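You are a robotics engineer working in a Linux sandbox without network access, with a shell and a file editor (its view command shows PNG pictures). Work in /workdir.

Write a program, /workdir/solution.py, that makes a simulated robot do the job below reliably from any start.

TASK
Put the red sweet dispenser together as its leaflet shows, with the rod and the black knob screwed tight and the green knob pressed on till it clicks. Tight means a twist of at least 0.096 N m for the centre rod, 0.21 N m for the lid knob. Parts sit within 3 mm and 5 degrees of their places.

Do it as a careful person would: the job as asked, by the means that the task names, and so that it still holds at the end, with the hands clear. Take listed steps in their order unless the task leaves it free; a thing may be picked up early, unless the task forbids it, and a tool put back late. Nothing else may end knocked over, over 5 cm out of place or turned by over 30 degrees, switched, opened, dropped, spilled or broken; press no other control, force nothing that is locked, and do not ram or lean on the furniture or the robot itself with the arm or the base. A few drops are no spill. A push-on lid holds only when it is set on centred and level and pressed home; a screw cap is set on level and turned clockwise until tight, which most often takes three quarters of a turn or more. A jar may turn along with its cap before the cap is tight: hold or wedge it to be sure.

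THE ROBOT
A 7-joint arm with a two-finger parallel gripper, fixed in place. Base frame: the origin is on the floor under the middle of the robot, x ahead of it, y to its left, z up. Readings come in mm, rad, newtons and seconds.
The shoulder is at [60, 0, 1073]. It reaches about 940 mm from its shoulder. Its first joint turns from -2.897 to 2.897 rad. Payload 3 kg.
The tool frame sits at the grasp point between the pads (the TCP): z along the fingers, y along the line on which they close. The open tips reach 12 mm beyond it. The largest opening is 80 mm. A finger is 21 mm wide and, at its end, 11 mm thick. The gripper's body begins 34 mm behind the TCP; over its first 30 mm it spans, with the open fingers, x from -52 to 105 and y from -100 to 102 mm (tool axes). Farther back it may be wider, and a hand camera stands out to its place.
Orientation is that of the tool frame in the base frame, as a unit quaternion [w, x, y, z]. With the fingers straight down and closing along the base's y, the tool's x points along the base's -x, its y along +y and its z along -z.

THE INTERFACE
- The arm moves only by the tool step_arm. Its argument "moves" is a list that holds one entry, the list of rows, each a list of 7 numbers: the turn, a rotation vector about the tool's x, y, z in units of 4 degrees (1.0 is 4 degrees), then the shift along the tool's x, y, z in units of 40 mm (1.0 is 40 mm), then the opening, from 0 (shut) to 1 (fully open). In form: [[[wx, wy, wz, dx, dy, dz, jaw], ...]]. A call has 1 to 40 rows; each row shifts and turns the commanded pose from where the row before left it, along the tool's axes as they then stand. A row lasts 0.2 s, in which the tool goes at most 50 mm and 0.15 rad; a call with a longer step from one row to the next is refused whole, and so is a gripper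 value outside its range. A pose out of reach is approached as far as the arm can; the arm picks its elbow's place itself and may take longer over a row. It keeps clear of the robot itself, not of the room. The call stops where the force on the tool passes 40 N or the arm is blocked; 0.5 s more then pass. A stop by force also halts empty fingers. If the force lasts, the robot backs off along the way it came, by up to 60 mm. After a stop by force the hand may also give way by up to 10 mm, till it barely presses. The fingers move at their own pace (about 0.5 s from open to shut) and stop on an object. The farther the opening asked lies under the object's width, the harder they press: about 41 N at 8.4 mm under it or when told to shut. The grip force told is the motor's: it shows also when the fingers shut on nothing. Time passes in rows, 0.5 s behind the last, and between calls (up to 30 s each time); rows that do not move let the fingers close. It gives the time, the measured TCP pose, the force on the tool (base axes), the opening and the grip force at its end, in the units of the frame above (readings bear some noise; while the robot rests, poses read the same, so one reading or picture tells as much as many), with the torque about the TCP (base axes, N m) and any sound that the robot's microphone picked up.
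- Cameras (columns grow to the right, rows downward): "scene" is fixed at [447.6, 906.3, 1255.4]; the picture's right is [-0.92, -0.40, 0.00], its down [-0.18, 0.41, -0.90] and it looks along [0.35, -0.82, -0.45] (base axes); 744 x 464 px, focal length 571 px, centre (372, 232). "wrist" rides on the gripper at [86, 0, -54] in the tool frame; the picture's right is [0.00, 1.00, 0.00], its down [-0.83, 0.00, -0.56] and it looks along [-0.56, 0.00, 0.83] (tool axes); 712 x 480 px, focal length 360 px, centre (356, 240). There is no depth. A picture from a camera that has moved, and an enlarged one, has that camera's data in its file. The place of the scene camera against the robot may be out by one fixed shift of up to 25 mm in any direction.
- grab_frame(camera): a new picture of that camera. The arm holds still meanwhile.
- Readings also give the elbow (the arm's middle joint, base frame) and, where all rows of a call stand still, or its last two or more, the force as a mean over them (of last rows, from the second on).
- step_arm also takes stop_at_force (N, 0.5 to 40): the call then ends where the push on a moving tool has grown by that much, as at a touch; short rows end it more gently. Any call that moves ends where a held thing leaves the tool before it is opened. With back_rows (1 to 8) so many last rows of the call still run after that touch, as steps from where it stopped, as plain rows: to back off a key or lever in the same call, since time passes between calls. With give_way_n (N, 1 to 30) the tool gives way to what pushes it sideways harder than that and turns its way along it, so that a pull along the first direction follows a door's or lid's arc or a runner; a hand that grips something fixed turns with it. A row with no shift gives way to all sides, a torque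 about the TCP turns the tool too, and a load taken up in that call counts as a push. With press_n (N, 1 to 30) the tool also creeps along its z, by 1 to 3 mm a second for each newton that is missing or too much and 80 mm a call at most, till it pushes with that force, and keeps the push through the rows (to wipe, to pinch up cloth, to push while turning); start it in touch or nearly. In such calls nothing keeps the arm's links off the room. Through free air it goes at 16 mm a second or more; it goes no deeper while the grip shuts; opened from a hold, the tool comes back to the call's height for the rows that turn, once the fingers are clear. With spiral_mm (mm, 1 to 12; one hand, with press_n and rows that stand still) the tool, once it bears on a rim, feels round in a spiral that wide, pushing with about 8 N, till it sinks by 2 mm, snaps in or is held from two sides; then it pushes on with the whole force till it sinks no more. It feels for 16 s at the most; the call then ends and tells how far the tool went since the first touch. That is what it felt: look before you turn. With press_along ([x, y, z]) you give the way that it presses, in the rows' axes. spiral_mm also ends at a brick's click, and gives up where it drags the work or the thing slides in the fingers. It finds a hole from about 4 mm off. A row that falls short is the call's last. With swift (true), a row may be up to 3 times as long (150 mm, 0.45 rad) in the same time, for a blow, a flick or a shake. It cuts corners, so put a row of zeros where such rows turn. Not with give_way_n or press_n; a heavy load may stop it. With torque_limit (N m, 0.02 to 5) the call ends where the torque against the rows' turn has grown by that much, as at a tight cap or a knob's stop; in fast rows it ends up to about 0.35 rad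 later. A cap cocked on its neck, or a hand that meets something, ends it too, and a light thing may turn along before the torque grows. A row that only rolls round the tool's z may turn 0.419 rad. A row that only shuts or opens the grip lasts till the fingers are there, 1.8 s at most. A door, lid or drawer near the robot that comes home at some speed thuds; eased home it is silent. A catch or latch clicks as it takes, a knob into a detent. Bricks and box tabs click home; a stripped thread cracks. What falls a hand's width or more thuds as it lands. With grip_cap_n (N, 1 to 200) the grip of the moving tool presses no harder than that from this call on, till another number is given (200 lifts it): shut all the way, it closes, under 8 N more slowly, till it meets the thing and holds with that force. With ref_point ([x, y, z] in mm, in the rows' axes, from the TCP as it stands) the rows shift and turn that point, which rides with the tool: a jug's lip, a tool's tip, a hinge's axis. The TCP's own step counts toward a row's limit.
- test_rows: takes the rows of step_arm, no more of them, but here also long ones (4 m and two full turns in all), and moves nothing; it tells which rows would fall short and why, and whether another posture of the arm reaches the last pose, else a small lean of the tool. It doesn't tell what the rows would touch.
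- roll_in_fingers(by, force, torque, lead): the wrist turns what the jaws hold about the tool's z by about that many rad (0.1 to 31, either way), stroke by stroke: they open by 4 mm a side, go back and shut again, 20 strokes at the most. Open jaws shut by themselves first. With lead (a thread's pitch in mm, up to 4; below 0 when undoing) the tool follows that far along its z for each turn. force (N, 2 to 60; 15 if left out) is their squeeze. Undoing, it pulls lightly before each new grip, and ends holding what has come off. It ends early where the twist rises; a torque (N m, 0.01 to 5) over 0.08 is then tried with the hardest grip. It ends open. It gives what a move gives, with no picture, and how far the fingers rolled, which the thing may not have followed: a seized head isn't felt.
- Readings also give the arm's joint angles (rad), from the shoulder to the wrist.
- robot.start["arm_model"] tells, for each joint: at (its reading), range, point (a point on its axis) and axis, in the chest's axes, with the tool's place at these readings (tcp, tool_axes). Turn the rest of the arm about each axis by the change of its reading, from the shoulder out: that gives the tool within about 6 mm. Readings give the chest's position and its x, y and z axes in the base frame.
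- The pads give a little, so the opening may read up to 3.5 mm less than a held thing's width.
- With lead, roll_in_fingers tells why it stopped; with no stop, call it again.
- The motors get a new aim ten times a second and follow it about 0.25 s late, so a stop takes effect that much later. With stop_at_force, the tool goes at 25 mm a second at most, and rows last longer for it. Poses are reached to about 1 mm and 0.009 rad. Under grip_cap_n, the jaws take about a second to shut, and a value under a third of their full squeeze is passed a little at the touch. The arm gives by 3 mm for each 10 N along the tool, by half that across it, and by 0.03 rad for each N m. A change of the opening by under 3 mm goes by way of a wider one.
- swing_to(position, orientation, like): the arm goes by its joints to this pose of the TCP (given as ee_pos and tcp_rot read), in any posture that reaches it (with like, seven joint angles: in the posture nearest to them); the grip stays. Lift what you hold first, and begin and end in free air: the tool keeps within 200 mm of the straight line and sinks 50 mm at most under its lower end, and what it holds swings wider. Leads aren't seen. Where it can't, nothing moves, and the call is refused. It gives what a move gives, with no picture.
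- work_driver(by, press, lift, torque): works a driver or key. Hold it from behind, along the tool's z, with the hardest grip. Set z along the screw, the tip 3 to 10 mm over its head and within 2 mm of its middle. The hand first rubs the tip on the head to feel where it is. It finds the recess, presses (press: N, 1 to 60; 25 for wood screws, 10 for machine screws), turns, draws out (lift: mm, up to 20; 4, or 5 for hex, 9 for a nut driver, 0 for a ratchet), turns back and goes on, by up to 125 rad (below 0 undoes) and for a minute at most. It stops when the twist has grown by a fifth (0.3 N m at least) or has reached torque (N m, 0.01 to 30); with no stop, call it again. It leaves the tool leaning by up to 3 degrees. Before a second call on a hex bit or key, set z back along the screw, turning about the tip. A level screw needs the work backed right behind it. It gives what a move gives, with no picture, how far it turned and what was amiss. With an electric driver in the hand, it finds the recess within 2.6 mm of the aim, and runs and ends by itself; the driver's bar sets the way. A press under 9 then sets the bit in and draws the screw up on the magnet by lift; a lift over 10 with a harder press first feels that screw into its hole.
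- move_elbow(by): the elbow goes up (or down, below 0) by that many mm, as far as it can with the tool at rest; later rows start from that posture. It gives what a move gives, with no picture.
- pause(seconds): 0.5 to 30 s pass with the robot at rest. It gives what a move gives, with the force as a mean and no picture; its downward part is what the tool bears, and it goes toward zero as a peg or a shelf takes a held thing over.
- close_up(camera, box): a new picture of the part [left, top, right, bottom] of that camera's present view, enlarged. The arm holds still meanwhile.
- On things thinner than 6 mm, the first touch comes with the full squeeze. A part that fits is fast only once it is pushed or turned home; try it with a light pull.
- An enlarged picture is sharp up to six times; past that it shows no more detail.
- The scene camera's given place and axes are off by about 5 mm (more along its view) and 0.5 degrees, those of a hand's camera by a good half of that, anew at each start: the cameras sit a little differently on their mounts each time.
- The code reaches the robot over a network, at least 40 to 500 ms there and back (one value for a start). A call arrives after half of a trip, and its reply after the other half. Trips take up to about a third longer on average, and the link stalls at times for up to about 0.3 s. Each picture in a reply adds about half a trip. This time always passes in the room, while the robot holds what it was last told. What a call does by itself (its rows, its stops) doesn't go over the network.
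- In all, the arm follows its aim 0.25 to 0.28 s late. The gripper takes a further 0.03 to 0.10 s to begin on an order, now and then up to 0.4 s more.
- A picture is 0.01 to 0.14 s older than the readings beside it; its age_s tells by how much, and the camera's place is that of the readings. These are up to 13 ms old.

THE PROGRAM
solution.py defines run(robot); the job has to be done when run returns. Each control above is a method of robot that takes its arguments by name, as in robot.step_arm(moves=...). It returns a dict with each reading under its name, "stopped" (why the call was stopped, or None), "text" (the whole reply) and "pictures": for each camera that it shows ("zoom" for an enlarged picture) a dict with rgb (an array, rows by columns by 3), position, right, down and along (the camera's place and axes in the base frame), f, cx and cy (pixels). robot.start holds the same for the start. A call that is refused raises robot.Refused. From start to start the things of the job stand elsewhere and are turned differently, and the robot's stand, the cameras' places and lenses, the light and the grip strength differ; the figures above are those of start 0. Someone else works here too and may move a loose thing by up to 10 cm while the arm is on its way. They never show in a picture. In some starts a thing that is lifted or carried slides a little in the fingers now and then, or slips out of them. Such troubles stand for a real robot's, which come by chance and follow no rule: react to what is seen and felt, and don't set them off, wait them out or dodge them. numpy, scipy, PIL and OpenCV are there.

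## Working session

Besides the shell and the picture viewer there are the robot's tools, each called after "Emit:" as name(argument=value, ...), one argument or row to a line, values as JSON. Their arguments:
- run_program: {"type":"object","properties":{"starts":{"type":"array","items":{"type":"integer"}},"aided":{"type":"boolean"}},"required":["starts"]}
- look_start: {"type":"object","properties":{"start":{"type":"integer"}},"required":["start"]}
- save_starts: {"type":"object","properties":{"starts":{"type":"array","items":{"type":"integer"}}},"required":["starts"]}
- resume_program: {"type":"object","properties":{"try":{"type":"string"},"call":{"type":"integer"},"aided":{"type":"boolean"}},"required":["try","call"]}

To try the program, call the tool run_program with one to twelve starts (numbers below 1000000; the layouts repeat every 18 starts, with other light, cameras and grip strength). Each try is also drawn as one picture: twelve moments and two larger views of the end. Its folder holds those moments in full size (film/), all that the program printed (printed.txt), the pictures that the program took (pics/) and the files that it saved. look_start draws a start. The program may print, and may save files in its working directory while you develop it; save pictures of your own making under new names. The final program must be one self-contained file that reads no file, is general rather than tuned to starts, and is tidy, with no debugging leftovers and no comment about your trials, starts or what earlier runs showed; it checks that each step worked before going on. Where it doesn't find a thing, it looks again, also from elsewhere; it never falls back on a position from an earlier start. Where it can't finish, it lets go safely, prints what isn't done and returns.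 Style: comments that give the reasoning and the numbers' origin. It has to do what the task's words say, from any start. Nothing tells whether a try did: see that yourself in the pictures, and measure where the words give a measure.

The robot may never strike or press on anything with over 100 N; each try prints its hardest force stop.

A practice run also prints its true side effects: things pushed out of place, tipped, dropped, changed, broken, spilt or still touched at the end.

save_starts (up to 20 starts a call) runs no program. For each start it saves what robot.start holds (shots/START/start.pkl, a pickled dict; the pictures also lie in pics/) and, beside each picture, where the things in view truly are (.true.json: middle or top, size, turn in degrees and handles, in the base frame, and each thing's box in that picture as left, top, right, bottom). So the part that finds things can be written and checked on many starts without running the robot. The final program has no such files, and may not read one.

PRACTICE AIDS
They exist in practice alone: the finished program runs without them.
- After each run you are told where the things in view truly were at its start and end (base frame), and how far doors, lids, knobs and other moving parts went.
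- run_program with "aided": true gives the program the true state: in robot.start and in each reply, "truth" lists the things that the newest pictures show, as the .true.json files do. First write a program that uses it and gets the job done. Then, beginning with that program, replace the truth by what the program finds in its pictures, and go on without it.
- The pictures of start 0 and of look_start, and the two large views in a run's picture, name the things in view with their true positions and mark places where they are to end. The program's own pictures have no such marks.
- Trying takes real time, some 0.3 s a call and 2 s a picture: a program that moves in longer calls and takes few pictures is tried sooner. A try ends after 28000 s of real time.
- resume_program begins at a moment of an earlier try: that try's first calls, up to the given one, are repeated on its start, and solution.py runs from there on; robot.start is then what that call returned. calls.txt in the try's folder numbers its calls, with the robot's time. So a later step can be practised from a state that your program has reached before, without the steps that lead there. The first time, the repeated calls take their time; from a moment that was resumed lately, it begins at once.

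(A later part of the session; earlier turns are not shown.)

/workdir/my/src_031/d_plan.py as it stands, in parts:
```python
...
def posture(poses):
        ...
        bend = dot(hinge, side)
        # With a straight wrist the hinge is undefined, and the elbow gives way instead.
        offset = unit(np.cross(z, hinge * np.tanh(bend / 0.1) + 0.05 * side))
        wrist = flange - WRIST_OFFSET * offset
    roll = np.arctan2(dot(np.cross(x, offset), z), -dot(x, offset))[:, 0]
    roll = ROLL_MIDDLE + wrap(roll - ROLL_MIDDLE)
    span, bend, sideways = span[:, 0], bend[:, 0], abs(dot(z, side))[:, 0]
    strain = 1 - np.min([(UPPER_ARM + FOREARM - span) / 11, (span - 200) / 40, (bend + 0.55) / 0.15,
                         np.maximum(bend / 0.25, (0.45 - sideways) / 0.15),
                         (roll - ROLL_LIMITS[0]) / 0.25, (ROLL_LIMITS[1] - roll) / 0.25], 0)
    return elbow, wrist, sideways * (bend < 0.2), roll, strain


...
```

```bash
cd /workdir; for d in runs/032_*; do echo "== $d"; grep -E "^(DROPPED|SETBACK|perch|seated)" $d/log.txt | grep -v "practice drop" | sed -E 's/^seated ([a-z ]+) ([0-9.]+) .*/   ok \1 \2/; s/^SETBACK/  SB/; s/ [0-9.]+ \[[^]]*\] ([0-9.]+)$/ \1/' | awk '/^   ok/{printf "%s;",$0; next}{print}' | cut -c1-150 | uniq | head -32; done
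```

```text
== runs/032_start102
DROPPED gear [ -0.2    0.36 130.12] -> [-0.  1. 76.] 0 112.5
   ok gear 0.76;DROPPED wheel [  2.05   1.82 138.99] -> [ 1. -0. 84.] 0 206.8
   ok wheel 0.97;DROPPED guard [  5.14 -11.9  132.81] -> [ -6. -10. 107.] 6 305.6
   ok guard 0.96;DROPPED rod [  4.23  25.47 128.99] -> [ 70. 127.  19.] 90 424.7
  SB rod no grip suits it 440.6
  SB rod no grip suits it 479.2
  SB rod no grip suits it 518.5
  SB rod no grip suits it 557.6
  SB rod no grip suits it 596.6
  SB rod no grip suits it 635.3
  SB rod no grip suits it 672.8
  SB rod no grip suits it 710.7
  SB rod no grip suits it 748.9
== runs/032_start104
DROPPED gear [  0.29  -0.04 134.39] -> [ 1.  1. 76.] 0 110.6
   ok gear 0.76;  SB wheel the held thing left the tool; the commanded pose is now the measured one 195.5
DROPPED wheel [ -0.37  -0.05 131.91] -> [ 1.  2. 84.] 0 228.3
   ok wheel 0.96;DROPPED guard [ -0.3    0.31 135.16] -> [-10.   1.  95.] 0 332.8
   ok guard 0.97;DROPPED rod [  0.9   -0.49 136.74] -> [  1.   1. 174.] 0 520.9
   ok rod 0.81;  SB drum it slipped out of the fingers 726.4
DROPPED drum [ -7.41 -23.78 130.56] -> [ -7. -22. 159.] 0 786.0
perch 0.88 [ -8.18 -23.51 103.93] 0 true[ 0.7  1.3 -0.3]
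   ok drum 0.91;  SB lid it slipped out of the fingers 955.8
DROPPED lid [  0.28   0.67 258.73] -> [  1.   2. 212.] 0 993.8
   ok lid 0.93;DROPPED black knob [-10.61 -41.06 251.7 ] -> [-10. -41. 220.] 0 1097.9
perch 0.88 [-10.58 -41.73 210.14] 1 true[ 1.1  0.7 -0.5]
   ok black knob 0.96;DROPPED green knob [  17.81 -127.8    90.66] -> [   4. -158.   17.] 90 1382.5
  SB green knob it can't be gripped as its seat needs 1469.0
   ok green knob 0.96;DROPPED cup [-128.36   -9.02   40.98] -> [-128.   -9.   30.] 0 1562.9
   ok cup 0.88;
== runs/032_start105
DROPPED gear [ 30.28 -13.85 132.6 ] -> [ 32. -14. 117.] 7 119.3
perch 0.82 [ 30.76 -14.22 106.98] 5 true[-0.4  0.3  0.3] tilt 7
  SB gear it can't be gripped as its seat needs 250.7
   ok gear 0.78;DROPPED wheel [ -6.26   8.63 139.65] -> [ 1.  1. 84.] 0 329.8
   ok wheel 0.95;DROPPED guard [  0.96  -0.08 139.25] -> [-13.   1.  95.] 0 452.4
   ok guard 0.97;DROPPED rod [ -0.92  -0.24 138.12] -> [ -0.   1. 174.] 0 572.4
   ok rod 0.89;DROPPED drum [ -0.24  -0.57 129.92] -> [ -1.   2. 151.] 0 801.2
   ok drum 0.91;DROPPED lid [  0.58   0.33 251.34] -> [  0.   0. 212.] 0 914.6
   ok lid 0.93;  SB black knob it can't be gripped as its seat needs 1063.4
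  SB black knob it isn't where it was 1075.8
DROPPED black knob [-24.14  11.67 249.37] -> [-38.  34. 225.] 90 1111.6
perch 0.85 [-17.65  29.57 223.28] 86 true[0.5 0.1 1.3] tilt 85
  SB black knob it can't be gripped as its seat needs 1272.6
   ok black knob 0.98;DROPPED green knob [ -33.93 -118.08   92.56] -> [ -60. -140.   12.] 180 1462.8
  SB green knob stopped in row 6: the force on the tool changed by as much as was asked; the commanded pose now lies on the row's line, as far along a
  SB green knob it can't be gripped as its seat needs 1591.6
  SB green knob it can't be gripped as its seat needs 1671.4
   ok green knob 0.96;DROPPED cup [-140.25   -9.12   31.97] -> [-153.  -11.   25.] 24 1760.9
  SB cup it can't be gripped as its seat needs 1822.3
   ok cup 0.9;
== runs/032_start107
DROPPED gear [-15.62  23.23 133.97] -> [-15.  23. 118.] 7 122.7
perch 0.81 [-15.23  22.25 108.12] 11 true[-0.1 -1.2  0.6] tilt 7
  SB gear it can't be gripped as its seat needs 246.8
   ok gear 0.77;DROPPED wheel [-21.93  21.63 130.78] -> [-14.  15. 112.] 21 325.4
perch 0.59 [-16.34  15.29 120.51] 165 true[-0.4 -4.4  4.5] tilt 21
perch 0.76 [-18.14  16.45  98.09] 16 true[ 0.5 -0.2  1.9] tilt 21
  SB wheel it can't be gripped as its seat needs 655.1
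   ok wheel 0.95;DROPPED guard [ -5.8    2.13 131.51] -> [-17.   1. 104.] 1 740.9
   ok guard 0.97;DROPPED rod [  0.48   0.54 130.18] -> [  0.  -1. 174.] 0 855.0
   ok rod 0.83;DROPPED drum [-23.7    3.63 129.65] -> [-23.   3. 159.] 0 1091.6
perch 0.83 [-23.87   3.75 213.59] 180 true[-0.1 -1.7  0.9]
   ok drum 0.88;DROPPED lid [ -0.49   0.14 254.45] -> [  1.  -0. 212.] 0 1277.5
   ok lid 0.93;DROPPED black knob [ 17.13   2.73 255.93] -> [136.  57.  10.] 0 1381.7
  SB black knob no grip suits it 1395.7
  SB black knob no grip suits it 1424.7
  SB black knob no grip suits it 1451.8
  SB black knob no grip suits it 1478.0
  SB black knob no grip suits it 1504.2
  SB black knob no grip suits it 1528.9
  SB black knob no grip suits it 1556.3
  SB black knob no grip suits it 1584.8
  SB black knob no grip suits it 1612.0
== runs/032_start90
DROPPED gear [-34.95 -23.68 134.19] -> [-34. -23. 114.] 1 139.1
perch 0.77 [-35.33 -23.03 104.06] 1 true[ 1.   0.3 -0.2] tilt 1
   ok gear 0.75;DROPPED wheel [ -0.34  -0.84 136.99] -> [ 1. -1. 84.] 0 323.9
   ok wheel 0.96;DROPPED guard [ -0.03   0.01 131.69] -> [-10.   0.  95.] 0 436.1
   ok guard 0.96;DROPPED rod [-44.43 -12.4  135.77] -> [ 24. -16. 112.] 91 619.8
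perch 0.68 [-31.78 -48.78 111.06] 91 true[-0.3  2.4  1.4] tilt 91
  SB rod it can't be gripped as its seat needs 792.5
  SB rod it can't be gripped as its seat needs 865.4
   ok rod 0.87;DROPPED drum [  0.45   0.09 125.92] -> [  1.   0. 151.] 0 1106.7
   ok drum 0.91;DROPPED lid [ -0.43  -0.16 260.69] -> [  1.   0. 212.] 0 1262.1
   ok lid 0.94;DROPPED black knob [ -0.08   0.69 250.56] -> [  1.   0. 238.] 0 1380.0
   ok black knob 0.97;DROPPED green knob [ -0.77 -93.63  97.01] -> [  1. -94.  74.] 0 1582.0
   ok green knob 0.97;DROPPED cup [-121.58    3.13   33.84] -> [-115.    2.   28.] 9 1714.8
  SB cup it can't be gripped as its seat needs 1803.3
   ok cup 0.91;
== runs/032_start91
  SB gear it isn't where it was 104.4
DROPPED gear [ -0.25 -45.34 135.67] -> [  0. -44. 114.] 0 163.4
perch 0.81 [ -0.23 -45.17 103.98] 1 true[0.5 0.9 0.5]
   ok gear 0.78;DROPPED wheel [  0.41   0.8  137.25] -> [ 0.  1. 84.] 0 352.6
   ok wheel 0.96;DROPPED guard [  0.32  -0.81 133.53] -> [-12.   1.  95.] 0 500.5
   ok guard 0.96;DROPPED rod [  3.51  -9.99 136.45] -> [  3.  -4. 166.] 11 623.6
perch 0.65 [ 14.8   -5.76 108.59] 91 true[-1.6 -1.5  6.6] tilt 96
  SB rod it can't be gripped as its seat needs 806.1
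   ok rod 0.83;DROPPED drum [  0.88   0.11 131.73] -> [ -0.   1. 151.] 0 1043.9
   ok drum 0.87;DROPPED lid [  3.94   0.28 256.  ] -> [ -0.  -0. 212.] 0 1163.2
   ok lid 0.93;  SB black knob it can't be gripped as its seat needs 1300.2
DROPPED black knob [ 24.3   42.66 257.22] -> [ 26.  42. 220.] 0 1346.2
perch 0.89 [ 25.65  41.66 209.88] 0 true[0.5 0.6 0.6]
   ok black knob 0.97;DROPPED green knob [  -9.46 -108.33  100.33] -> [ -68. -269.   17.] 90 1670.8
perch 0.05 [-73.06   9.9  223.49] 122 true[  12.2 -275.3 -199.8] tilt 90
  SB green knob it can't be gripped as its seat needs 1999.9
  SB green knob the arm fell short 2043.2
  SB green knob the arm fell short 2060.5
  SB green knob the arm fell short 2079.4
  SB green knob the arm fell short 2087.4
  SB green knob the arm fell short 2095.8
== runs/032_start92
DROPPED gear [-12.89  -5.43 138.06] -> [-24.  -7. 101.] 50 122.1
  SB gear the fingers met something 165.7
  SB gear the fingers met something 203.9
  SB gear the fingers didn't shut on it 266.7
perch 0.74 [-27.2   27.86  97.32] 45 true[ 0.  -0.7 -3.7] tilt 50
  SB gear the fingers met something 367.1
  SB gear the fingers met something 411.3
  SB gear the fingers met something 459.9
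  SB gear the fingers met something 512.2
  SB gear the fingers met something 563.8
  SB gear the fingers met something 610.6
== runs/032_start93
DROPPED gear [  3.87  28.04 129.79] -> [  4.  29. 118.] 7 121.6
perch 0.83 [  3.82  27.67 107.74] 9 true[-0.  -0.7  0.3] tilt 7
  SB gear it can't be gripped as its seat needs 248.6
   ok gear 0.74;  SB wheel it isn't where it was 336.1
DROPPED wheel [ 38.64  26.19 130.08] -> [ 40.  27. 118.] 7 368.2
perch 0.91 [ 38.44  26.32 105.68] 6 true[ 0.2 -0.8 -0.8] tilt 7
  SB wheel it slipped out of the fingers 503.5
   ok wheel 0.97;DROPPED guard [-11.73 -44.08 129.89] -> [-23. -46. 112.] 8 611.8
perch 0.91 [-11.52 -44.18 105.31] 7 true[ 0.3 -1.1 -0.5] tilt 8
  SB guard it can't be gripped as its seat needs 752.8
   ok guard 0.96;DROPPED rod [ -0.77  -0.44 140.25] -> [  1.  -0. 174.] 0 837.8
   ok rod 0.81;DROPPED drum [  0.8    0.43 126.55] -> [ -0.  -2. 155.] 10 1066.7
  SB drum it can't be put in as it is held 1107.2
   ok drum 0.89;DROPPED lid [  8.33 -23.59 261.21] -> [ 17. -48. 215.] 27 1214.7
perch 0.86 [ 20.94 -39.37 203.69] 27 true[ 0.8 -0.1  0.5] tilt 27
  SB lid it can't be gripped as its seat needs 1347.4
  SB lid it slipped out of the fingers 1367.0
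   ok lid 0.92;DROPPED black knob [  0.7   -0.22 253.9 ] -> [  1.  -0. 238.] 0 1450.2
   ok black knob 0.97;DROPPED green knob [ -2.47 -95.95  93.42] -> [ -59. -136.   17.] 90 1632.2
  SB green knob it can't be gripped as its seat needs 1695.8
   ok green knob 0.96;DROPPED cup [-114.39    0.53   37.44] -> [-108.   -0.   25.] 0 1783.2
   ok cup 0.89;
== runs/032_start94
DROPPED gear [-33.68 -12.41 131.78] -> [-35. -12. 117.] 7 136.1
perch 0.81 [-33.23 -12.13 106.5 ] 9 true[-0.8  0.7  0.6] tilt 7
  SB gear it can't be gripped as its seat needs 258.3
   ok gear 0.76;DROPPED wheel [ -8.02 -20.05 140.72] -> [-10. -24. 121.] 7 341.3
perch 0.92 [ -9.47 -22.82 107.83] 6 true[-0.7  0.3  0.2] tilt 7
  SB wheel it can't be gripped as its seat needs 486.4
   ok wheel 0.96;DROPPED guard [ -1.81  29.62 138.54] -> [-14.  32. 115.] 7 577.5
perch 0.94 [ -1.21  29.55 107.43] 7 true[-1.3  0.4  0.7] tilt 7
  SB guard it can't be gripped as its seat needs 723.7
   ok guard 0.96;DROPPED rod [  0.05   0.29 138.86] -> [ -0.   0. 174.] 0 811.8
   ok rod 0.87;DROPPED drum [-15.25  19.13 126.57] -> [-12.  22. 159.] 0 1036.3
perch 0.73 [ -9.09  10.08 102.25] 15 true[-1.7  0.8  0.5] tilt 11
  SB drum it slipped out of the fingers 1145.8
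   ok drum 0.87;DROPPED lid [-10.81   7.18 259.69] -> [-42.  29. 215.] 27 1255.8
perch 0.94 [-40.23  28.04 211.81] 153 true[-7.5 -1.1 13.8] tilt 27
  SB lid the fingers met something 1378.9
  SB lid the fingers met something 1428.4
  SB lid the fingers met something 1483.3
  SB lid the fingers met something 1537.1
  SB lid the fingers met something 1590.6
  SB lid the fingers met something 1643.3
  SB lid the fingers met something 1695.5
  SB lid the fingers met something 1748.1
== runs/032_start95
DROPPED gear [  1.88   8.19 128.58] -> [  2.  17. 104.] 71 121.9
perch 0.76 [  1.64   8.26 104.11] 75 true[ 0.8 -1.1 -2.7] tilt 71
  SB gear the fingers met something 225.0
  SB gear it can't be gripped as its seat needs 290.9
   ok gear 0.79;DROPPED wheel [  1.42  17.34 128.76] -> [  1.  20. 122.] 7 367.3
perch 0.94 [  1.8   19.51 108.54] 6 true[ 0.1 -1.1  0.6] tilt 7
  SB wheel it can't be gripped as its seat needs 498.5
   ok wheel 0.96;DROPPED guard [-18.53   4.37 139.09] -> [-33.   5. 115.] 7 579.7
perch 0.92 [-18.69   4.46 108.76] 7 true[-0.8 -0.9  0.3] tilt 7
  SB guard it can't be gripped as its seat needs 723.3
   ok guard 0.97;DROPPED rod [ -0.06  -0.55 136.9 ] -> [ -1.  -0. 174.] 0 802.8
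   ok rod 0.9;DROPPED drum [  9.13  -7.08 121.7 ] -> [ -4.   1. 155.] 11 1037.5
   ok drum 0.91;DROPPED lid [ -0.04   0.15 248.87] -> [ -1.  -0. 212.] 0 1136.5
   ok lid 0.94;DROPPED black knob [ 21.44 -33.12 259.65] -> [ 21. -34. 220.] 0 1223.3
perch 0.91 [ 22.4  -32.67 209.83] 1 true[-0.1 -1.7  0.3]
   ok black knob 0.95;DROPPED green knob [   1.04 -109.35   94.9 ] -> [  12. -322.   12.] 180 1512.0
perch 0.06 [-74.44 -17.25 214.08] 46 true[ 270.7 -148.2 -210.4] tilt 180
  SB green knob the fingers met something 1732.7
  SB green knob the fingers met something 1783.7
  SB green knob it can't be gripped as its seat needs 1865.5
  SB green knob it can't be gripped as its seat needs 1943.5
  SB green knob it can't be gripped as its seat needs 2017.2
== runs/032_start98
DROPPED gear [-10.98  -8.88 132.73] -> [-22.  -8. 101.] 51 128.6
  SB gear it isn't where it was 167.4
  SB gear the fingers met something 208.2
  SB gear the fingers met something 262.1
  SB gear the fingers met something 316.9
  SB gear it isn't where it was 367.9
  SB gear the fingers didn't shut on it 427.6
  SB gear the fingers met something 485.6
  SB gear the fingers met something 536.1
  SB gear the fingers met something 579.7
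== runs/032_start99
DROPPED gear [  4.1    6.12 131.9 ] -> [16. 29. 95.] 122 117.7
perch 0.77 [12.48 24.88 96.77] 118 true[-1.3 -2.7  3.1] tilt 122
  SB gear no grip suits it 201.5
  SB gear no grip suits it 240.5
  SB gear no grip suits it 276.6
  SB gear no grip suits it 314.4
  SB gear no grip suits it 353.6
  SB gear no grip suits it 391.9
  SB gear no grip suits it 431.2
  SB gear no grip suits it 473.4
  SB gear no grip suits it 514.2
```

```bash
cd /workdir; grep -n -B8 -A6 -E "passe[sd] 40|over 40|force on the tool (passed|reached|went)|blocked" runs/032_start91/log.txt | cut -c1-260 | head -40; echo ......; grep -n -B8 -A3 -E "passe[sd] 40|over 40|force on the tool (passed|reached|went)|blocked" runs/032_start98/log.txt | cut -c1-260 | head -40; grep -h "^    \[" runs/032_start91/log.txt runs/032_start98/log.txt | cut -c1-200 | grep -v "rose to" | head -30
```

```text
118-inspect rod 0.34 0.34 [-31.25 -96.05  12.79] 45 true[ 31.  103.1  56.6] tilt 96
119-  joints differ [ 0.12 -0.1   0.    2.3  -0.02  0.92  0.64] [-0.002, -0.096, 0.119, 2.297, 0.0, 0.918, 0.634]
120-perch 0.65 [ 14.8   -5.76 108.59] 91 true[-1.6 -1.5  6.6] tilt 96
121-  likeliest rod [(0.43, [1.0, 89.0, 0.0], 0), (0.3, [-41.0, 89.0, 0.0], 0), (0.3, [106.0, 60.0, 0.0], 0)]
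122-inspect rod 0.74 0.66 [ 14.3   -6.26 110.08] 91 true[-1.5 -1.2  5.9] tilt 96
123-grip rod best_parking inf False
124-cramped rod 3.8 [121.23  37.51   0.    -5.     0.     8.89] [ 11.95 562.22 852.79 108.25  53.83   2.2 ]
125-last look 0.68 [-1.14 -0.5   0.  ] true[-0.6 -1.   5.8] tilt 96
126:    [268 step_arm] stopped in row 1: the force on the tool passed its limit at 40 N (the readings are from after the stop); the commanded pose is now the measured one []
127-gripped 17.4 27.0 [-2.49  1.24  2.65] [-0.22  0.65 -1.82  0.01 -0.13 -0.02]
128-  in hand [0.59 0.58 0.8 ] [-10.1  -0.1 -12.2  -0.5   0.6   0.4] true[14.4 -1.2  8.7] tilt 99 SLID
129-  in hand [0.65 0.68 0.88 0.68 0.72 0.82] [ 1.4 -0.3 -6.6  0.4  3.4 -0.4] true[13.  -0.8 14.6] tilt 99 SLID
130-  in hand [0.73 0.73 0.81 0.73 0.62 0.81] [-0.  0. -0. -0.  0.  0.] true[12.3 -1.1 14.6] tilt 4 
131-  set down [-123.47  308.97   19.86   -0.09   -0.08   -0.31] [-0.3 -0.3 -0.4]
132-SETBACK rod it can't be gripped as its seat needs 79.7 [-123.    308.65  129.39] 806.1
......
52-cramped gear 8.0 [-118.29    3.96   15.      4.19   18.      0.66] [ 53.11 517.19 838.97 158.59  -4.22   0.77]
53-last look 0.13 [-0.21 -2.03  0.  ] true[-1.5  3.2 18.6] tilt 51
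54-SETBACK gear it isn't where it was 80.2 [-28.21 -23.24 149.5 ] 367.9
55-  likeliest gear [(0.0, [-26.0, 66.0, 0.0], 0), (0.0, [-28.0, 64.0, 0.0], 0)]
56-inspect gear 0.65 0.83 [-16.72  -6.39  94.06] 46 true[0.4 1.4 0.2] tilt 51
57-grip gear best_parking 6.12 [ 54.45 517.41 847.73  11.81  38.92   4.54]
58-cramped gear 8.1 [-48.8  -26.31  -6.89  -0.4   18.     1.4 ] [ 55.77 503.6  843.22  43.94 -12.31 -18.99]
59-last look 0.79 [-0.21  1.07  0.  ] true[0.8 2.9 0.2] tilt 51
60:    [128 step_arm] stopped in row 1: the force on the tool passed its limit at 40 N (the readings are from after the stop); the commanded pose is now the measured one []
61-gripped 44.9 0.0 [-6.7  -9.06 15.78] [ -2.37   0.68 -11.56   0.96  -1.16  -0.65]
62-SETBACK gear the fingers didn't shut on it 44.9 [-50.66  -0.83 114.34] 427.6
63-  likeliest gear []
    [268 step_arm] stopped in row 1: the force on the tool passed its limit at 40 N (the readings are from after the stop); the commanded pose is now the measured one []
    [128 step_arm] stopped in row 1: the force on the tool passed its limit at 40 N (the readings are from after the stop); the commanded pose is now the measured one []
```

```bash
cd /workdir; sed -n '/DROPPED green/,$p' runs/032_start91/log.txt | grep -vE "likeliest|joints differ" | cut -c1-200 | head -50
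```

```text
DROPPED green knob [  -9.46 -108.33  100.33] -> [ -68. -269.   17.] 90 1670.8
SETBACK green knob practice drop 57.7 [ -10.32 -108.44  121.31] 1670.8
  sway 45 25 [-0.99  0.59  0.83  2.12 -0.04  0.69 -1.77] [-0.15  0.25 -0.    2.19  0.    0.7  -1.27]
inspect green knob 0.0 0.0 [  -8.37 -108.63    0.  ] 0 true[ -61.3 -159.5    5.4] tilt 90
inspect green knob 0.0 0.0 [  -7.42 -106.53    0.  ] 0 true[ -62.2 -161.5    5.4] tilt 90
perch 0.05 [-73.06   9.9  223.49] 122 true[  12.2 -275.3 -199.8] tilt 90
inspect green knob 0.0 0.0 [  -9.05 -107.77    0.  ] 0 true[ -60.6 -160.3    5.4] tilt 90
inspect green knob 0.0 0.0 [  -8.61 -108.62    0.  ] 0 true[ -61.  -159.5    5.4] tilt 90
  hole (0.5334529343312658, 0, 1) 1.1965531
inspect green knob 0.92 0.83 [ -75.9  -278.37   17.  ] 90 true[0.1 0.4 0.4] tilt 90
grip green knob best_parking 4.16 [-22.09 548.85 757.11  73.25  40.     0.  ]
last look 0.86 [ 0.   -0.13 -0.  ] true[0.4 1.1 0.4] tilt 90
gripped 32.8 26.7 [-0.07 -0.13 -0.06] [ 0.17  0.46 -1.02  0.15  0.02 -0.27]
  in hand [0.74 0.78 0.77] [-0.  0. -0.  0.  0.  0.] true[-1.1 -0.5 -0.2] tilt 90 
  in hand [0.75 0.8  0.74 0.79 0.79 0.74] [-0.  0. -0.  0.  0.  0.] true[-0.7 -0.2  0. ] tilt 90 
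  swing refused [  0.4  414.03 856.12   0.03  -0.45  -0.  ] [ 0.36  0.12  0.01  2.91 -0.06 -0.34  0.01]
  in hand [0.77 0.84 0.84 0.76 0.76 0.84] [-1.   0.   1.6 -0.2  1.6  0.3] true[-1.3  0.4 -0. ] tilt 24 SLID
  set down [-130.38  185.82    6.35   -6.22   23.53   30.01] [-0.7  0.6  0. ]
SETBACK green knob it can't be gripped as its seat needs 79.5 [-125.19  188.82   77.18] 1999.9
  hole (0.9546584257174696, 1, 1) 1.0655857
inspect green knob 0.97 0.96 [-124.57  186.86    0.  ] 0 true[0.6 0.1 0.4]
grip green knob best_seating 1.28 [ 28.33 511.67 759.91   1.66 -25.     0.  ]
last look 0.95 [0.46 0.03 0.  ] true[ 0.2 -0.1  0.4]
gripped 33.2 27.0 [-0.14  0.23 -0.07] [-0.09  0.3  -0.63  0.12  0.03  0.04]
  in hand [0.85 0.92 0.92] [ 0. -0.  0.  0.  0.  0.] true[-0.7 -0.3 -0.7] 
  swing refused [ -0.04 443.01 884.92   0.83  -0.44  -0.  ] [-0.03  0.02  0.02  2.65  1.11  0.35 -1.84]
  sway 76 52 [ 0.24  0.09 -0.02  2.91 -0.07 -0.3   0.02] [ 0.38  0.43 -0.8   2.34 -1.88 -0.74  0.93]
  sway 150 62 [-0.35  0.33 -0.01  2.27 -2.27 -0.53  1.24] [-0.47  0.1   0.04  2.41  0.6   0.81 -2.2 ]
  swing refused [ -0.32 474.07 910.02   1.63  -0.44  -0.  ] [-0.48  0.58 -0.08  1.8  -2.58 -0.99  0.91]
SETBACK green knob the arm fell short 33.2 [-124.28 -113.38  151.76] 2043.2
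  in hand [0.88 0.95 0.94 0.95 0.95 0.95] [ 0.  -0.  -0.2  0.1  1.3 -0. ] true[-0.7 -0.2 -0.2] SLID
  sway 150 84 [-0.89  0.48  0.58  2.07 -2.83 -0.58  1.54] [-0.12 -0.22 -0.1   2.59  0.62  0.69 -1.64]
  swing refused [ -0.13 452.13 991.31   1.09  -0.44  -0.  ] [-0.91  0.28  0.6   2.02 -2.78 -0.79  1.6 ]
  in hand [0.92 0.92 0.92 0.92 0.92 0.92] [-0.  0. -0.  0.  0.  0.] true[-0.9 -0.5 -1. ] tilt 1 
  sway 145 86 [-0.93  0.45  0.62  2.09 -2.83 -0.57  1.56] [-0.11 -0.16 -0.08  2.62  0.72  0.6  -1.74]
  swing refused [ -0.12 450.78 959.44   1.08  -0.44  -0.02] [-0.95  0.33  0.65  2.06 -2.79 -0.7   1.58]
SETBACK green knob the arm fell short 33.2 [-126.92 -111.34  167.99] 2060.5
  in hand [0.92 0.92 0.91 0.92 0.92 0.91] [-0.  0. -0.  0.  0.  0.] true[-1.  -0.3 -0.5] tilt 2 
  sway 143 86 [-0.97  0.44  0.67  2.1  -2.85 -0.57  1.58] [-0.1  -0.19 -0.1   2.63  0.71  0.6  -1.72]
  swing refused [ -0.12 449.58 967.82   1.09  -0.45  -0.03] [-1.01  0.32  0.71  2.07 -2.8  -0.7   1.59]
  in hand [0.92 0.93 0.93 0.93 0.93 0.94] [-0.  0. -0.  0.  0.  0.] true[-1.  -0.  -0.8] tilt 2 
  sway 143 87 [-0.98  0.41  0.68  2.11 -2.83 -0.57  1.58] [-0.08 -0.21 -0.11  2.64  0.68  0.6  -1.69]
  swing refused [ -0.12 448.72 976.6    1.08  -0.44  -0.04] [-1.01  0.29  0.71  2.08 -2.78 -0.71  1.6 ]
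SETBACK green knob the arm fell short 33.2 [-127.8  -108.9   185.55] 2079.4
  in hand [0.92 0.94 0.94 0.94 0.94 0.94] [-0.  0. -0.  0.  0.  0.] true[-0.7 -0.4 -0. ] tilt 3 
  sway 142 87 [-1.04  0.4   0.75  2.12 -2.85 -0.57  1.6 ] [-0.08 -0.16 -0.1   2.65  0.77  0.54 -1.78]
  swing refused [ -0.12 448.11 954.36   1.09  -0.45  -0.06] [-1.06  0.34  0.77  2.11 -2.83 -0.64  1.6 ]
  in hand [0.92 0.94 0.94 0.94 0.94 0.94] [-0.  0. -0.  0.  0.  0.] true[-1.  -0.3 -0.3] tilt 3 
  sway 141 87 [-1.05  0.38  0.76  2.13 -2.84 -0.57  1.59] [-0.06 -0.18 -0.11  2.66  0.76  0.54 -1.76]
  swing refused [ -0.12 446.98 960.01   1.08  -0.45  -0.06] [-1.07  0.32  0.78  2.11 -2.81 -0.64  1.6 ]
```

```bash
cd /workdir; sed -n '/DROPPED green/,$p' runs/032_start95/log.txt | grep -vE "likeliest|joints differ|inspect green knob 0.0 0.0" | cut -c1-200 | head -44; echo; sed -n '/DROPPED green/,/seated green/p' runs/032_start105/log.txt | grep -vE "likeliest|joints differ|inspect green knob 0.0 0.0" | cut -c1-220 | head -24; echo; grep -B9 "SETBACK drum it can't be put" runs/032_start93/log.txt | cut -c1-200; grep -B9 "SETBACK drum it slipped" runs/032_start94/log.txt | cut -c1-200
```

```text
DROPPED green knob [   1.04 -109.35   94.9 ] -> [  12. -322.   12.] 180 1512.0
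SETBACK green knob practice drop 57.6 [   1.06 -107.87  115.5 ] 1512.0
  sway 116 26 [-0.22  0.97  1.11  2.03 -0.64  0.72 -1.17] [ 0.89  0.33  0.    2.07  0.    0.74 -1.27]
  sway 69 31 [-0.09  0.62  1.04  2.03 -0.69  0.89 -0.82] [ 0.77  0.21  0.09  2.37  0.39  0.39 -1.04]
perch 0.06 [-74.44 -17.25 214.08] 46 true[ 270.7 -148.2 -210.4] tilt 180
  hole (0.9566538003396033, 1, 1) 0.28434646
inspect green knob 0.94 0.93 [  12.9  -321.75   22.7 ] 180 true[-0.4 -1.1  1.4] tilt 180
grip green knob best_parking 13.39 [ 33.42 617.47 760.84  46.58  50.    -0.  ]
last look 0.98 [ 0.32 -0.72  0.  ] true[-0.1 -0.3  1.4] tilt 180
  met [ 13.61   0.45 -10.94  -0.17   0.26   0.05] [-0.5 -0.6  0.5]
SETBACK green knob the fingers met something 51.8 [  11.61 -321.87   38.39] 1732.7
  hole (0.9983057536968193, 0, 0) 0.32100224
inspect green knob 0.99 0.94 [  12.29 -321.95   22.7 ] 180 true[-0.1 -0.5  1.4] tilt 180
grip green knob best_parking 15.4 [ 33.39 616.92 760.84  43.82  50.     0.  ]
last look 0.98 [0.17 0.2  0.  ] true[-0.  -0.2  1.4] tilt 180
  met [ 12.91  -0.33 -10.43  -0.06  -0.17  -0.19] [-0.6  0.7 -0.2]
SETBACK green knob the fingers met something 51.7 [  11.96 -322.49   37.53] 1783.7
  hole (0.9983822951930053, 0, 0) 0.33090287
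inspect green knob 0.98 0.94 [  12.05 -322.1    22.7 ] 180 true[-0.  -0.2  1.4] tilt 180
grip green knob best_parking 15.54 [ 33.37 616.71 760.62   2.01 -30.     0.  ]
last look 0.9 [-0.67 -0.6   0.  ] true[-0.7 -0.8  1.4] tilt 180
gripped 32.1 35.1 [-0.09 -0.07  0.09] [-0.25 -0.11 -0.14  0.07  0.1   0.06]
  in hand [0.5  0.   0.16] [ 0. -0. -0.  0.  0.  0.] true[ 0.5 -1.1 -2. ] tilt 180 
  in hand [0.86 0.94 0.93 0.94 0.93 0.91] [-0.5 -0.3  0.3  0.1  1.6 -0.1] true[ 0.4  0.3 -2.4] tilt 180 SLID
  in hand [0.94 0.94 0.94 0.94 0.94 0.94] [ 0.  0.  0.  0.  0. -0.] true[ 0.5  1.4 -1.5] tilt 92 
  set down [-104.66  139.57   19.95   87.88  -27.45   35.2 ] [-0.2 -0.9  0. ]
SETBACK green knob it can't be gripped as its seat needs 80.1 [-105.22  138.06   69.82] 1865.5
  hole (0.5927396018198725, 4, 1) 1.0652941
inspect green knob 0.71 0.71 [-105.54  143.48   17.  ] 90 true[-0.3 -0.7  0.1] tilt 84
grip green knob best_parking 11.28 [  78.57  584.49  756.91 -118.74   10.      0.  ]
last look 0.8 [ 0.   -0.02  0.  ] true[ 0.9 -1.7  0.1] tilt 84
gripped 33.0 35.3 [-0.21  0.14 -0.28] [ 0.09  0.52  0.02 -0.1   0.05 -0.1 ]
  in hand [0.73 0.91 0.89] [ 1.6  0.1 -1.1  0.1 -3.3 -0.5] true[-3.2 -1.2  0.4] tilt 84 SLID
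  in hand [0.73 0.95 0.95 0.95 0.93 0.95] [-2.8 -0.   1.  -0.  -1.8 -0.1] true[ 0.3 -1.  -0.8] tilt 84 SLID
  in hand [0.97 0.97 0.97 0.97 0.97 0.97] [-0. -0. -0.  0.  0.  0.] true[ 1.   0.7 -0.8] tilt 90 
  set down [-106.55  117.35   16.75  -58.34   75.79   58.83] [ 0.6 -0.2  0.5]
SETBACK green knob it can't be gripped as its seat needs 79.4 [-102.51  133.84   66.05] 1943.5
  hole (0.3279631342217199, 1, 0) 0.5491261
inspect green knob 0.76 0.81 [-107.34  117.26   14.05] 80 true[-0.4 -0.8  1. ] tilt 84
grip green knob best_parking 1.7 [ 79.37 592.05 757.38  45.58  55.24   4.61]
last look 0.76 [ 0.02 -0.23  0.  ] true[-0.6 -0.9  1. ] tilt 84
gripped 32.7 34.7 [-0.24 -0.1  -0.03] [ 0.08 -0.11 -0.21  0.02 -0.14  0.12]
  in hand [0.77 0.77 0.77] [ 0. -0.  0.  0.  0.  0.] true[ 0.8  0.8 -0.2] tilt 84 
  in hand [0.7  0.71 0.89 0.71 0.93 0.93] [-0.7  0.   0.6 -0.2  4.6  0.1] true[1.1 0.7 0.1] tilt 84 SLID

DROPPED green knob [ -33.93 -118.08   92.56] -> [ -60. -140.   12.] 180 1462.8
SETBACK green knob practice drop 57.7 [ -34.2  -118.27  112.97] 1462.8
  hole (0.8986492057862926, 0, 1) 0.2572546
inspect green knob 0.03 0.96 [ -59.93 -140.28   22.7 ] 180 true[-0.6 -0.   1.6] tilt 180
grip green knob best_parking 12.32 [ 57.48 492.18 760.08 -77.48  60.     0.  ]
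SETBACK green knob stopped in row 6: the force on the tool changed by as much as was asked; the commanded pose now lies on the row's line, as far along as the tool got 79.8 [ -60.77 -138.55   73.63] 1487.4
  hole (0.9971411926890771, 0, 0) 0.31713867
inspect green knob 0.99 0.95 [ -60.08 -140.29   22.7 ] 180 true[-0.5  0.1  1.6] tilt 180
grip green knob best_parking 14.27 [ 57.48 492.03 760.08 -78.22  60.     0.  ]
last look 0.98 [-0.01  0.28  0.  ] true[-0.2  0.2  1.6] tilt 180
gripped 32.2 29.1 [-0.06  0.28  0.24] [ 0.85  0.02  0.24  0.1  -0.5  -0.11]
  in hand [0.96 0.96 0.96] [ 0. -0. -0.  0.  0.  0.] true[ 1.4 -0.1 -0.4] tilt 180 
  in hand [0.96 0.96 0.97 0.96 0.97 0.96] [ 0. -0. -0.  0.  0.  0.] true[ 1.3  0.1 -0.5] tilt 180 
  in hand [0.96 0.96 0.96 0.96 0.95 0.96] [ 0. -0. -0.  0.  0.  0.] true[ 0.2 -0.7 -1.4] tilt 90 
  set down [-30.13 229.73  15.97 -48.66 -75.97  11.72] [0.4 0.  0.2]
SETBACK green knob it can't be gripped as its seat needs 80.0 [-31.28 230.04  64.74] 1591.6
  hole (0.45456722527847415, 2, 1) 1.0143778
inspect green knob 0.92 0.86 [-30.38 228.14  17.  ] 90 true[0.2 0.8 0.3] tilt 90
grip green knob best_parking 3.53 [ 89.56 689.06 757.29 111.09  45.     0.  ]
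last look 0.83 [ 0.   -0.08 -0.  ] true[-0.9  0.4  0.3] tilt 90
gripped 32.5 29.0 [-0.21  0.22  0.11] [-0.31  0.1  -0.29  0.01 -0.12 -0.02]
  in hand [0.77 0.81 0.81] [-0. -0. -0.  0.  0.  0.] true[-0.3 -0.5 -0.4] tilt 90 
  in hand [0.75 0.75 0.75 0.75 0.75 0.75] [-0. -0. -0.  0.  0.  0.] true[-0.7 -0.5 -0.4] tilt 90 
  in hand [0.84 0.83 0.82 0.83 0.83 0.82] [-0. -0. -0.  0.  0.  0.] true[-1.5  0.4  0.2] tilt 12 

SETBACK drum practice drop 27.4 [ -7.84  50.58 245.67] 1066.7
  likeliest drum [(0.32, [-15.0, 145.0, 0.0], 0), (0.17, [-81.0, 89.0, 0.0], 0), (0.14, [63.0, 101.0, 0.0], 0)]
inspect drum 0.72 0.69 [-3.86 -4.54 99.47] 0 true[ 4.5 -1.1  0.4] tilt 10
grip drum best_seating 1.0 [-34.2  586.95 947.71  -0.82  -0.17   0.11]
last look 0.59 [-0.32  0.35  0.  ] true[ 4.9 -1.2  0.4] tilt 10
gripped 3.8 28.8 [ 0.29 -0.01 -0.17] [-0.49 -0.31  1.17 -0.4   0.09  0.  ]
  in hand [0.68 0.68 0.69] [-0.  0. -0.  0.  0.  0.] true[-5.7  0.1 -4.8] tilt 7 
  in hand [0.53 0.5  0.57 0.57 0.54 0.72] [-0.3 -0.1 -5.8 -0.6 -6.  -0. ] true[-0.2 -0.7  1.1] tilt 7 SLID
  site 0.83 0.83 [-0.04  0.19  0.16]
SETBACK drum it can't be put in as it is held 3.8 [ -8.29  52.02 228.1 ] 1107.2
inspect drum 0.61 0.0 [-9.05 13.67  0.  ] 0 true[ 14.7  -2.  100.9] tilt 11
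perch 0.73 [ -9.09  10.08 102.25] 15 true[-1.7  0.8  0.5] tilt 11
  likeliest drum [(0.12, [11.0, 172.0, 0.0], 0), (0.09, [-76.0, 90.0, 0.0], 0)]
inspect drum 0.65 0.71 [ -9.16  10.19 102.41] 14 true[-1.4  0.8  0.3] tilt 11
grip drum best_parking 0.34 [ 32.45 539.72 950.68 -16.95  13.84   4.07]
last look 0.62 [2.77 0.17 0.  ] true[-3.3 -1.3  0.3] tilt 11
gripped 3.6 32.2 [-0.96 -1.41  1.19] [-0.05 -0.62 -0.02  0.37 -0.08  0.56]
  in hand [0.67 0.65 0.71] [-0. -0.  0.  0.  0.  0.] true[ 0.1 -0.8 -2.4] tilt 12 
    [421 step_arm] stopped in row 10: the held thing left the tool; the commanded pose is now the measured one []
SETBACK drum it slipped out of the fingers 0.0 [ 39.4   35.93 248.38] 1145.8
```

```bash
cd /workdir; export OMP_NUM_THREADS=1 OPENBLAS_NUM_THREADS=1; cat my/t59.py | head -40; cp -r src my/src_032
(timeout 560 python3 -u my/t60.py 1,4,9,11,15,17,3,8,12 > my/o60_old.txt 2>&1 &) ; sleep 8
sed -i 's|np.maximum(bend / 0.25, (0.45 - sideways) / 0.15)|np.maximum(bend / 0.25, (0.22 - sideways) / 0.1)|' src/d_plan.py
timeout 540 python3 -u my/t60.py 1,4,9,11,15,17,3,8,12 > my/o60_new.txt 2>&1; sleep 10; cut -c1-330 my/o60_old.txt; echo; cut -c1-330 my/o60_new.txt
```

```text
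exec(open('my/t47.py').read().split("if __name__=='__main__':\n  for d")[0])
L=Linkage(pickle.load(open('shots/0/start.pkl','rb')))
def trace(start,way,verbose=True):
    q=L.nearest(start,joints(start)); out=[]
    for poses,room in way:
        q2=L.nearest(poses[-1],joints(poses[-1])); sw=L.sway(q,q2); out.append((sw,room))
        if verbose: print('   room %.0f sway %.0f'%(room,sw),'miss %.1f'%apart(L.forward(q2)[0],poses[-1]),q2,polar(poses[-1])/(DEG,1,1,DEG,DEG,DEG))
        q=q2
    return out
if __name__=='__main__':
  for k in (2,3):
    s=snaps('runs/029_start58','inspect','black knob')[k]; J=job_of(s); part=PART['black knob']; pose=s['pose']; J.places[part.shape]=pose; J.arm.width=80; J.arm.jaw=1
    best=(np.inf,)
    for lean in (45*DEG,-45*DEG):
        tools=[J.grip_at(part,pose,y,lean) for y in np.arange(0,360,10)*DEG]
        c=J.awkwardness(tools,part.width+18,J.things(part.shape),(0,20,HOVER))
        if c.min()<best[0]: best=(c.min(),tools[c.argmin()])
    print(best[0],L.nearest(s['tool'],joints(s['tool'])))
    trace(s['tool'],route(s['tool'],raised(best[1],HOVER),J.bulk(),J.things(),J.exposure))
1 gea 0.4/0; whe 0.1/0; gua 0.5/0; rod 0.4/0; dru 0.8/-10; lid 0.1/0; bla PARK; gre 1.4/-25; cup 0.6/-15 | hops 93 rows 3 sway pct [ 3. 18. 55.] over [(17, 20), (29, 29), (55, 46)] edge 161/161^178 55/55^186 58/58^174 138/138^255 73/73^381 214/226^302 51/53^109 52/52^70 40
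4 gea 0.6/0; whe 0.1/0; gua 0.8/0; rod 0.4/0; dru 0.5/0; lid 0.2/5; bla 0.7/0; gre 1.8/-25; cup 0.9/-15 | hops 105 rows 2 sway pct [ 4. 10. 25.] over [] edge 182/182^178 115/115^186 52/141^204 155/155^255 40/40^380 214/254^303 63/91^294 35/35^109 78/82^220 53
9 gea 0.4/0; whe 0.1/0; gua 0.3/0; rod 0.4/0; dru 0.6/0; lid 0.1/5; bla 0.8/0; gre 1.6/-25; cup 0.7/-15 | hops 101 rows 3 sway pct [ 4. 14. 24.] over [] edge 165/165^178 93/93^186 94/94^174 118/118^255 58/58^380 214/216^303 95/95^294 96/144^109 67/67^70 37
11 gea 0.5/0; whe 0.2/0; gua 0.2/0; rod 0.5/0; dru 0.5/0; lid 0.4/15; bla PARK; gre 1.8/-25; cup 0.8/-20 | hops 103 rows 3 sway pct [ 3. 16. 26.] over [(19, 17)] edge 151/151^178 92/92^186 71/71^174 113/113^255 52/52^380 214/241^304 170/267^109 50/53^100 38
15 gea 0.4/0; whe 0.1/0; gua 0.5/0; rod 0.4/0; dru 0.5/0; lid 0.7/20; bla 1.4/0; gre 1.6/-25; cup 1.1/-15 | hops 108 rows 3 sway pct [ 4. 12. 23.] over [] edge 75/75^178 98/98^186 131/131^174 58/126^225 69/69^380 214/239^305 82/82^325 153/245^139 52/52^70 58
17 gea 0.4/0; whe 0.1/0; gua 0.3/0; rod 1.0/-5; dru 0.5/0; lid 0.5/15; bla 0.6/0; gre 2.7/-15; cup 0.8/-20 | hops 103 rows 5 sway pct [ 4. 11. 22.] over [(22, 23)] edge 69/69^178 62/62^186 94/94^174 63/63^256 58/58^380 213/246^304 38/38^294 58/58^108 83/162^70 46
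3 gea 0.5/0; whe 0.1/0; gua 0.4/0; rod 0.4/0; dru 0.5/0; lid 0.0/0; bla 0.6/0; gre 1.6/-25; cup 0.7/-15 | hops 98 rows 3 sway pct [ 4. 13. 23.] over [] edge 117/117^178 46/46^186 55/55^174 151/151^255 49/49^380 189/189^302 135/135^294 59/59^109 65/91^100 59
8 gea 0.4/0; whe 0.1/0; gua 0.5/0; rod 0.4/0; dru 0.5/0; lid 0.3/10; bla 0.6/0; gre 1.7/-20; cup 0.7/-15 | hops 95 rows 5 sway pct [ 3. 11. 22.] over [] edge 104/104^178 72/72^186 110/110^174 135/135^255 52/52^380 214/238^304 193/193^294 131/131^109 72/88^100 50
12 gea 0.5/0; whe 0.1/0; gua 0.4/0; rod 0.4/0; dru 0.6/0; lid 0.5/15; bla 0.6/0; gre 1.6/-25; cup 1.0/-15 | hops 108 rows 3 sway pct [ 4. 13. 28.] over [(28, 26), (26, 29)] edge 191/191^178 86/86^186 89/89^174 112/112^285 104/104^380 213/241^304 55/55^294 21/21^109 29/97^70 72

1 gea 0.4/0; whe 0.1/0; gua 0.5/0; rod 0.4/0; dru 0.8/-10; lid 0.1/0; bla PARK; gre 1.4/-25; cup 0.6/-15 | hops 95 rows 3 sway pct [ 3. 15. 26.] over [(17, 20), (19, 20)] edge 161/161^178 55/55^186 58/58^174 138/138^255 73/73^381 214/226^302 54/54^169 52/52^70 43
4 gea 0.6/0; whe 0.1/0; gua 0.8/0; rod 0.4/0; dru 0.5/0; lid 0.2/5; bla 0.7/0; gre 1.8/-25; cup 0.9/-15 | hops 103 rows 2 sway pct [ 4. 10. 22.] over [] edge 182/182^178 115/115^186 52/141^204 155/155^255 40/40^380 214/254^303 63/91^294 35/35^109 78/82^220 57
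9 gea 0.4/0; whe 0.1/0; gua 0.3/0; rod 0.4/0; dru 0.6/0; lid 0.1/5; bla 0.8/0; gre 1.6/-25; cup 0.7/-15 | hops 99 rows 3 sway pct [ 3. 14. 24.] over [] edge 165/165^178 93/93^186 94/94^174 118/118^255 58/58^380 214/216^303 95/95^294 160/160^169 67/67^70 34
11 gea 0.5/0; whe 0.2/0; gua 0.2/0; rod 0.5/0; dru 0.5/0; lid 0.4/15; bla PARK; gre 1.8/-25; cup 0.8/-20 | hops 106 rows 3 sway pct [ 3. 15. 26.] over [] edge 151/151^178 92/92^186 71/71^174 113/113^255 52/52^380 214/241^304 170/267^109 50/53^100 41
15 gea 0.4/0; whe 0.1/0; gua 0.5/0; rod 0.4/0; dru 0.5/0; lid 0.7/20; bla 1.4/0; gre 1.6/-25; cup 1.3/-20 | hops 108 rows 2 sway pct [ 4. 12. 23.] over [] edge 75/75^178 98/98^186 131/131^174 58/126^225 69/69^380 214/239^305 82/82^325 153/245^139 49/49^70 66
17 gea 0.4/0; whe 0.1/0; gua 0.3/0; rod 1.0/-5; dru 0.5/0; lid 0.5/15; bla 0.6/0; gre 2.7/-15; cup 0.8/-20 | hops 102 rows 5 sway pct [ 4. 12. 22.] over [(22, 23)] edge 69/69^178 62/62^186 94/94^174 63/63^256 58/58^380 213/246^304 38/38^294 58/58^108 83/162^70 52
3 gea 0.5/0; whe 0.1/0; gua 0.4/0; rod 0.4/0; dru 0.5/0; lid 0.0/0; bla 0.6/0; gre 1.6/-25; cup 0.7/-15 | hops 96 rows 3 sway pct [ 4. 13. 23.] over [] edge 117/117^178 46/46^186 55/55^174 151/151^255 49/49^380 189/189^302 135/135^294 59/59^139 65/91^100 60
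8 gea 0.4/0; whe 0.1/0; gua 0.5/0; rod 0.4/0; dru 0.5/0; lid 0.3/10; bla 0.6/0; gre 1.7/-20; cup 0.7/-15 | hops 94 rows 5 sway pct [ 3. 10. 22.] over [] edge 104/104^178 72/72^186 110/110^174 135/135^255 52/52^380 214/238^304 193/193^294 131/131^109 72/88^100 54
12 gea 0.5/0; whe 0.1/0; gua 0.4/0; rod 0.4/0; dru 0.6/0; lid 0.5/15; bla 0.6/0; gre 1.6/-25; cup 1.0/-15 | hops 111 rows 2 sway pct [ 3. 13. 28.] over [(28, 26), (26, 29)] edge 191/191^178 86/86^186 89/89^174 112/112^285 104/104^380 213/241^304 55/55^294 21/21^109 29/95^70 69
```

```bash
cd /workdir; diff -r my/src_032 src; grep -n "def go" -A14 src/e_scene.py
```

```text
diff -r my/src_032/d_plan.py src/d_plan.py
43c43
<                          np.maximum(bend / 0.25, (0.45 - sideways) / 0.15),
---
>                          np.maximum(bend / 0.25, (0.22 - sideways) / 0.1),
134:    def go(self, goal):
135-        """Moves through free air."""
136-        way = route(self.arm.aim, goal, self.bulk(), self.things(), self.exposure)
137-        if way is None:
138-            raise Setback("there is no free way")
139-        for poses, room in way:
140-            # Rows run straight, but let the elbow wander till a joint meets its end.
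141-            # So where there is room the arm goes by its joints, into a known posture.
142-            # Where it is tight the hand feels its way; 8 N would shift the dispenser.
143-            if not (room > 15 and self.arm.swing_to(poses[-1], room - 3)
144-                    or self.arm.follow(poses, 45, 0.14, rest=1, stop_at_force=6)):
145-                raise Setback(self.arm.reply["stopped"] or "the arm fell short")
146-
147-    # ---- where to look from
148-
```

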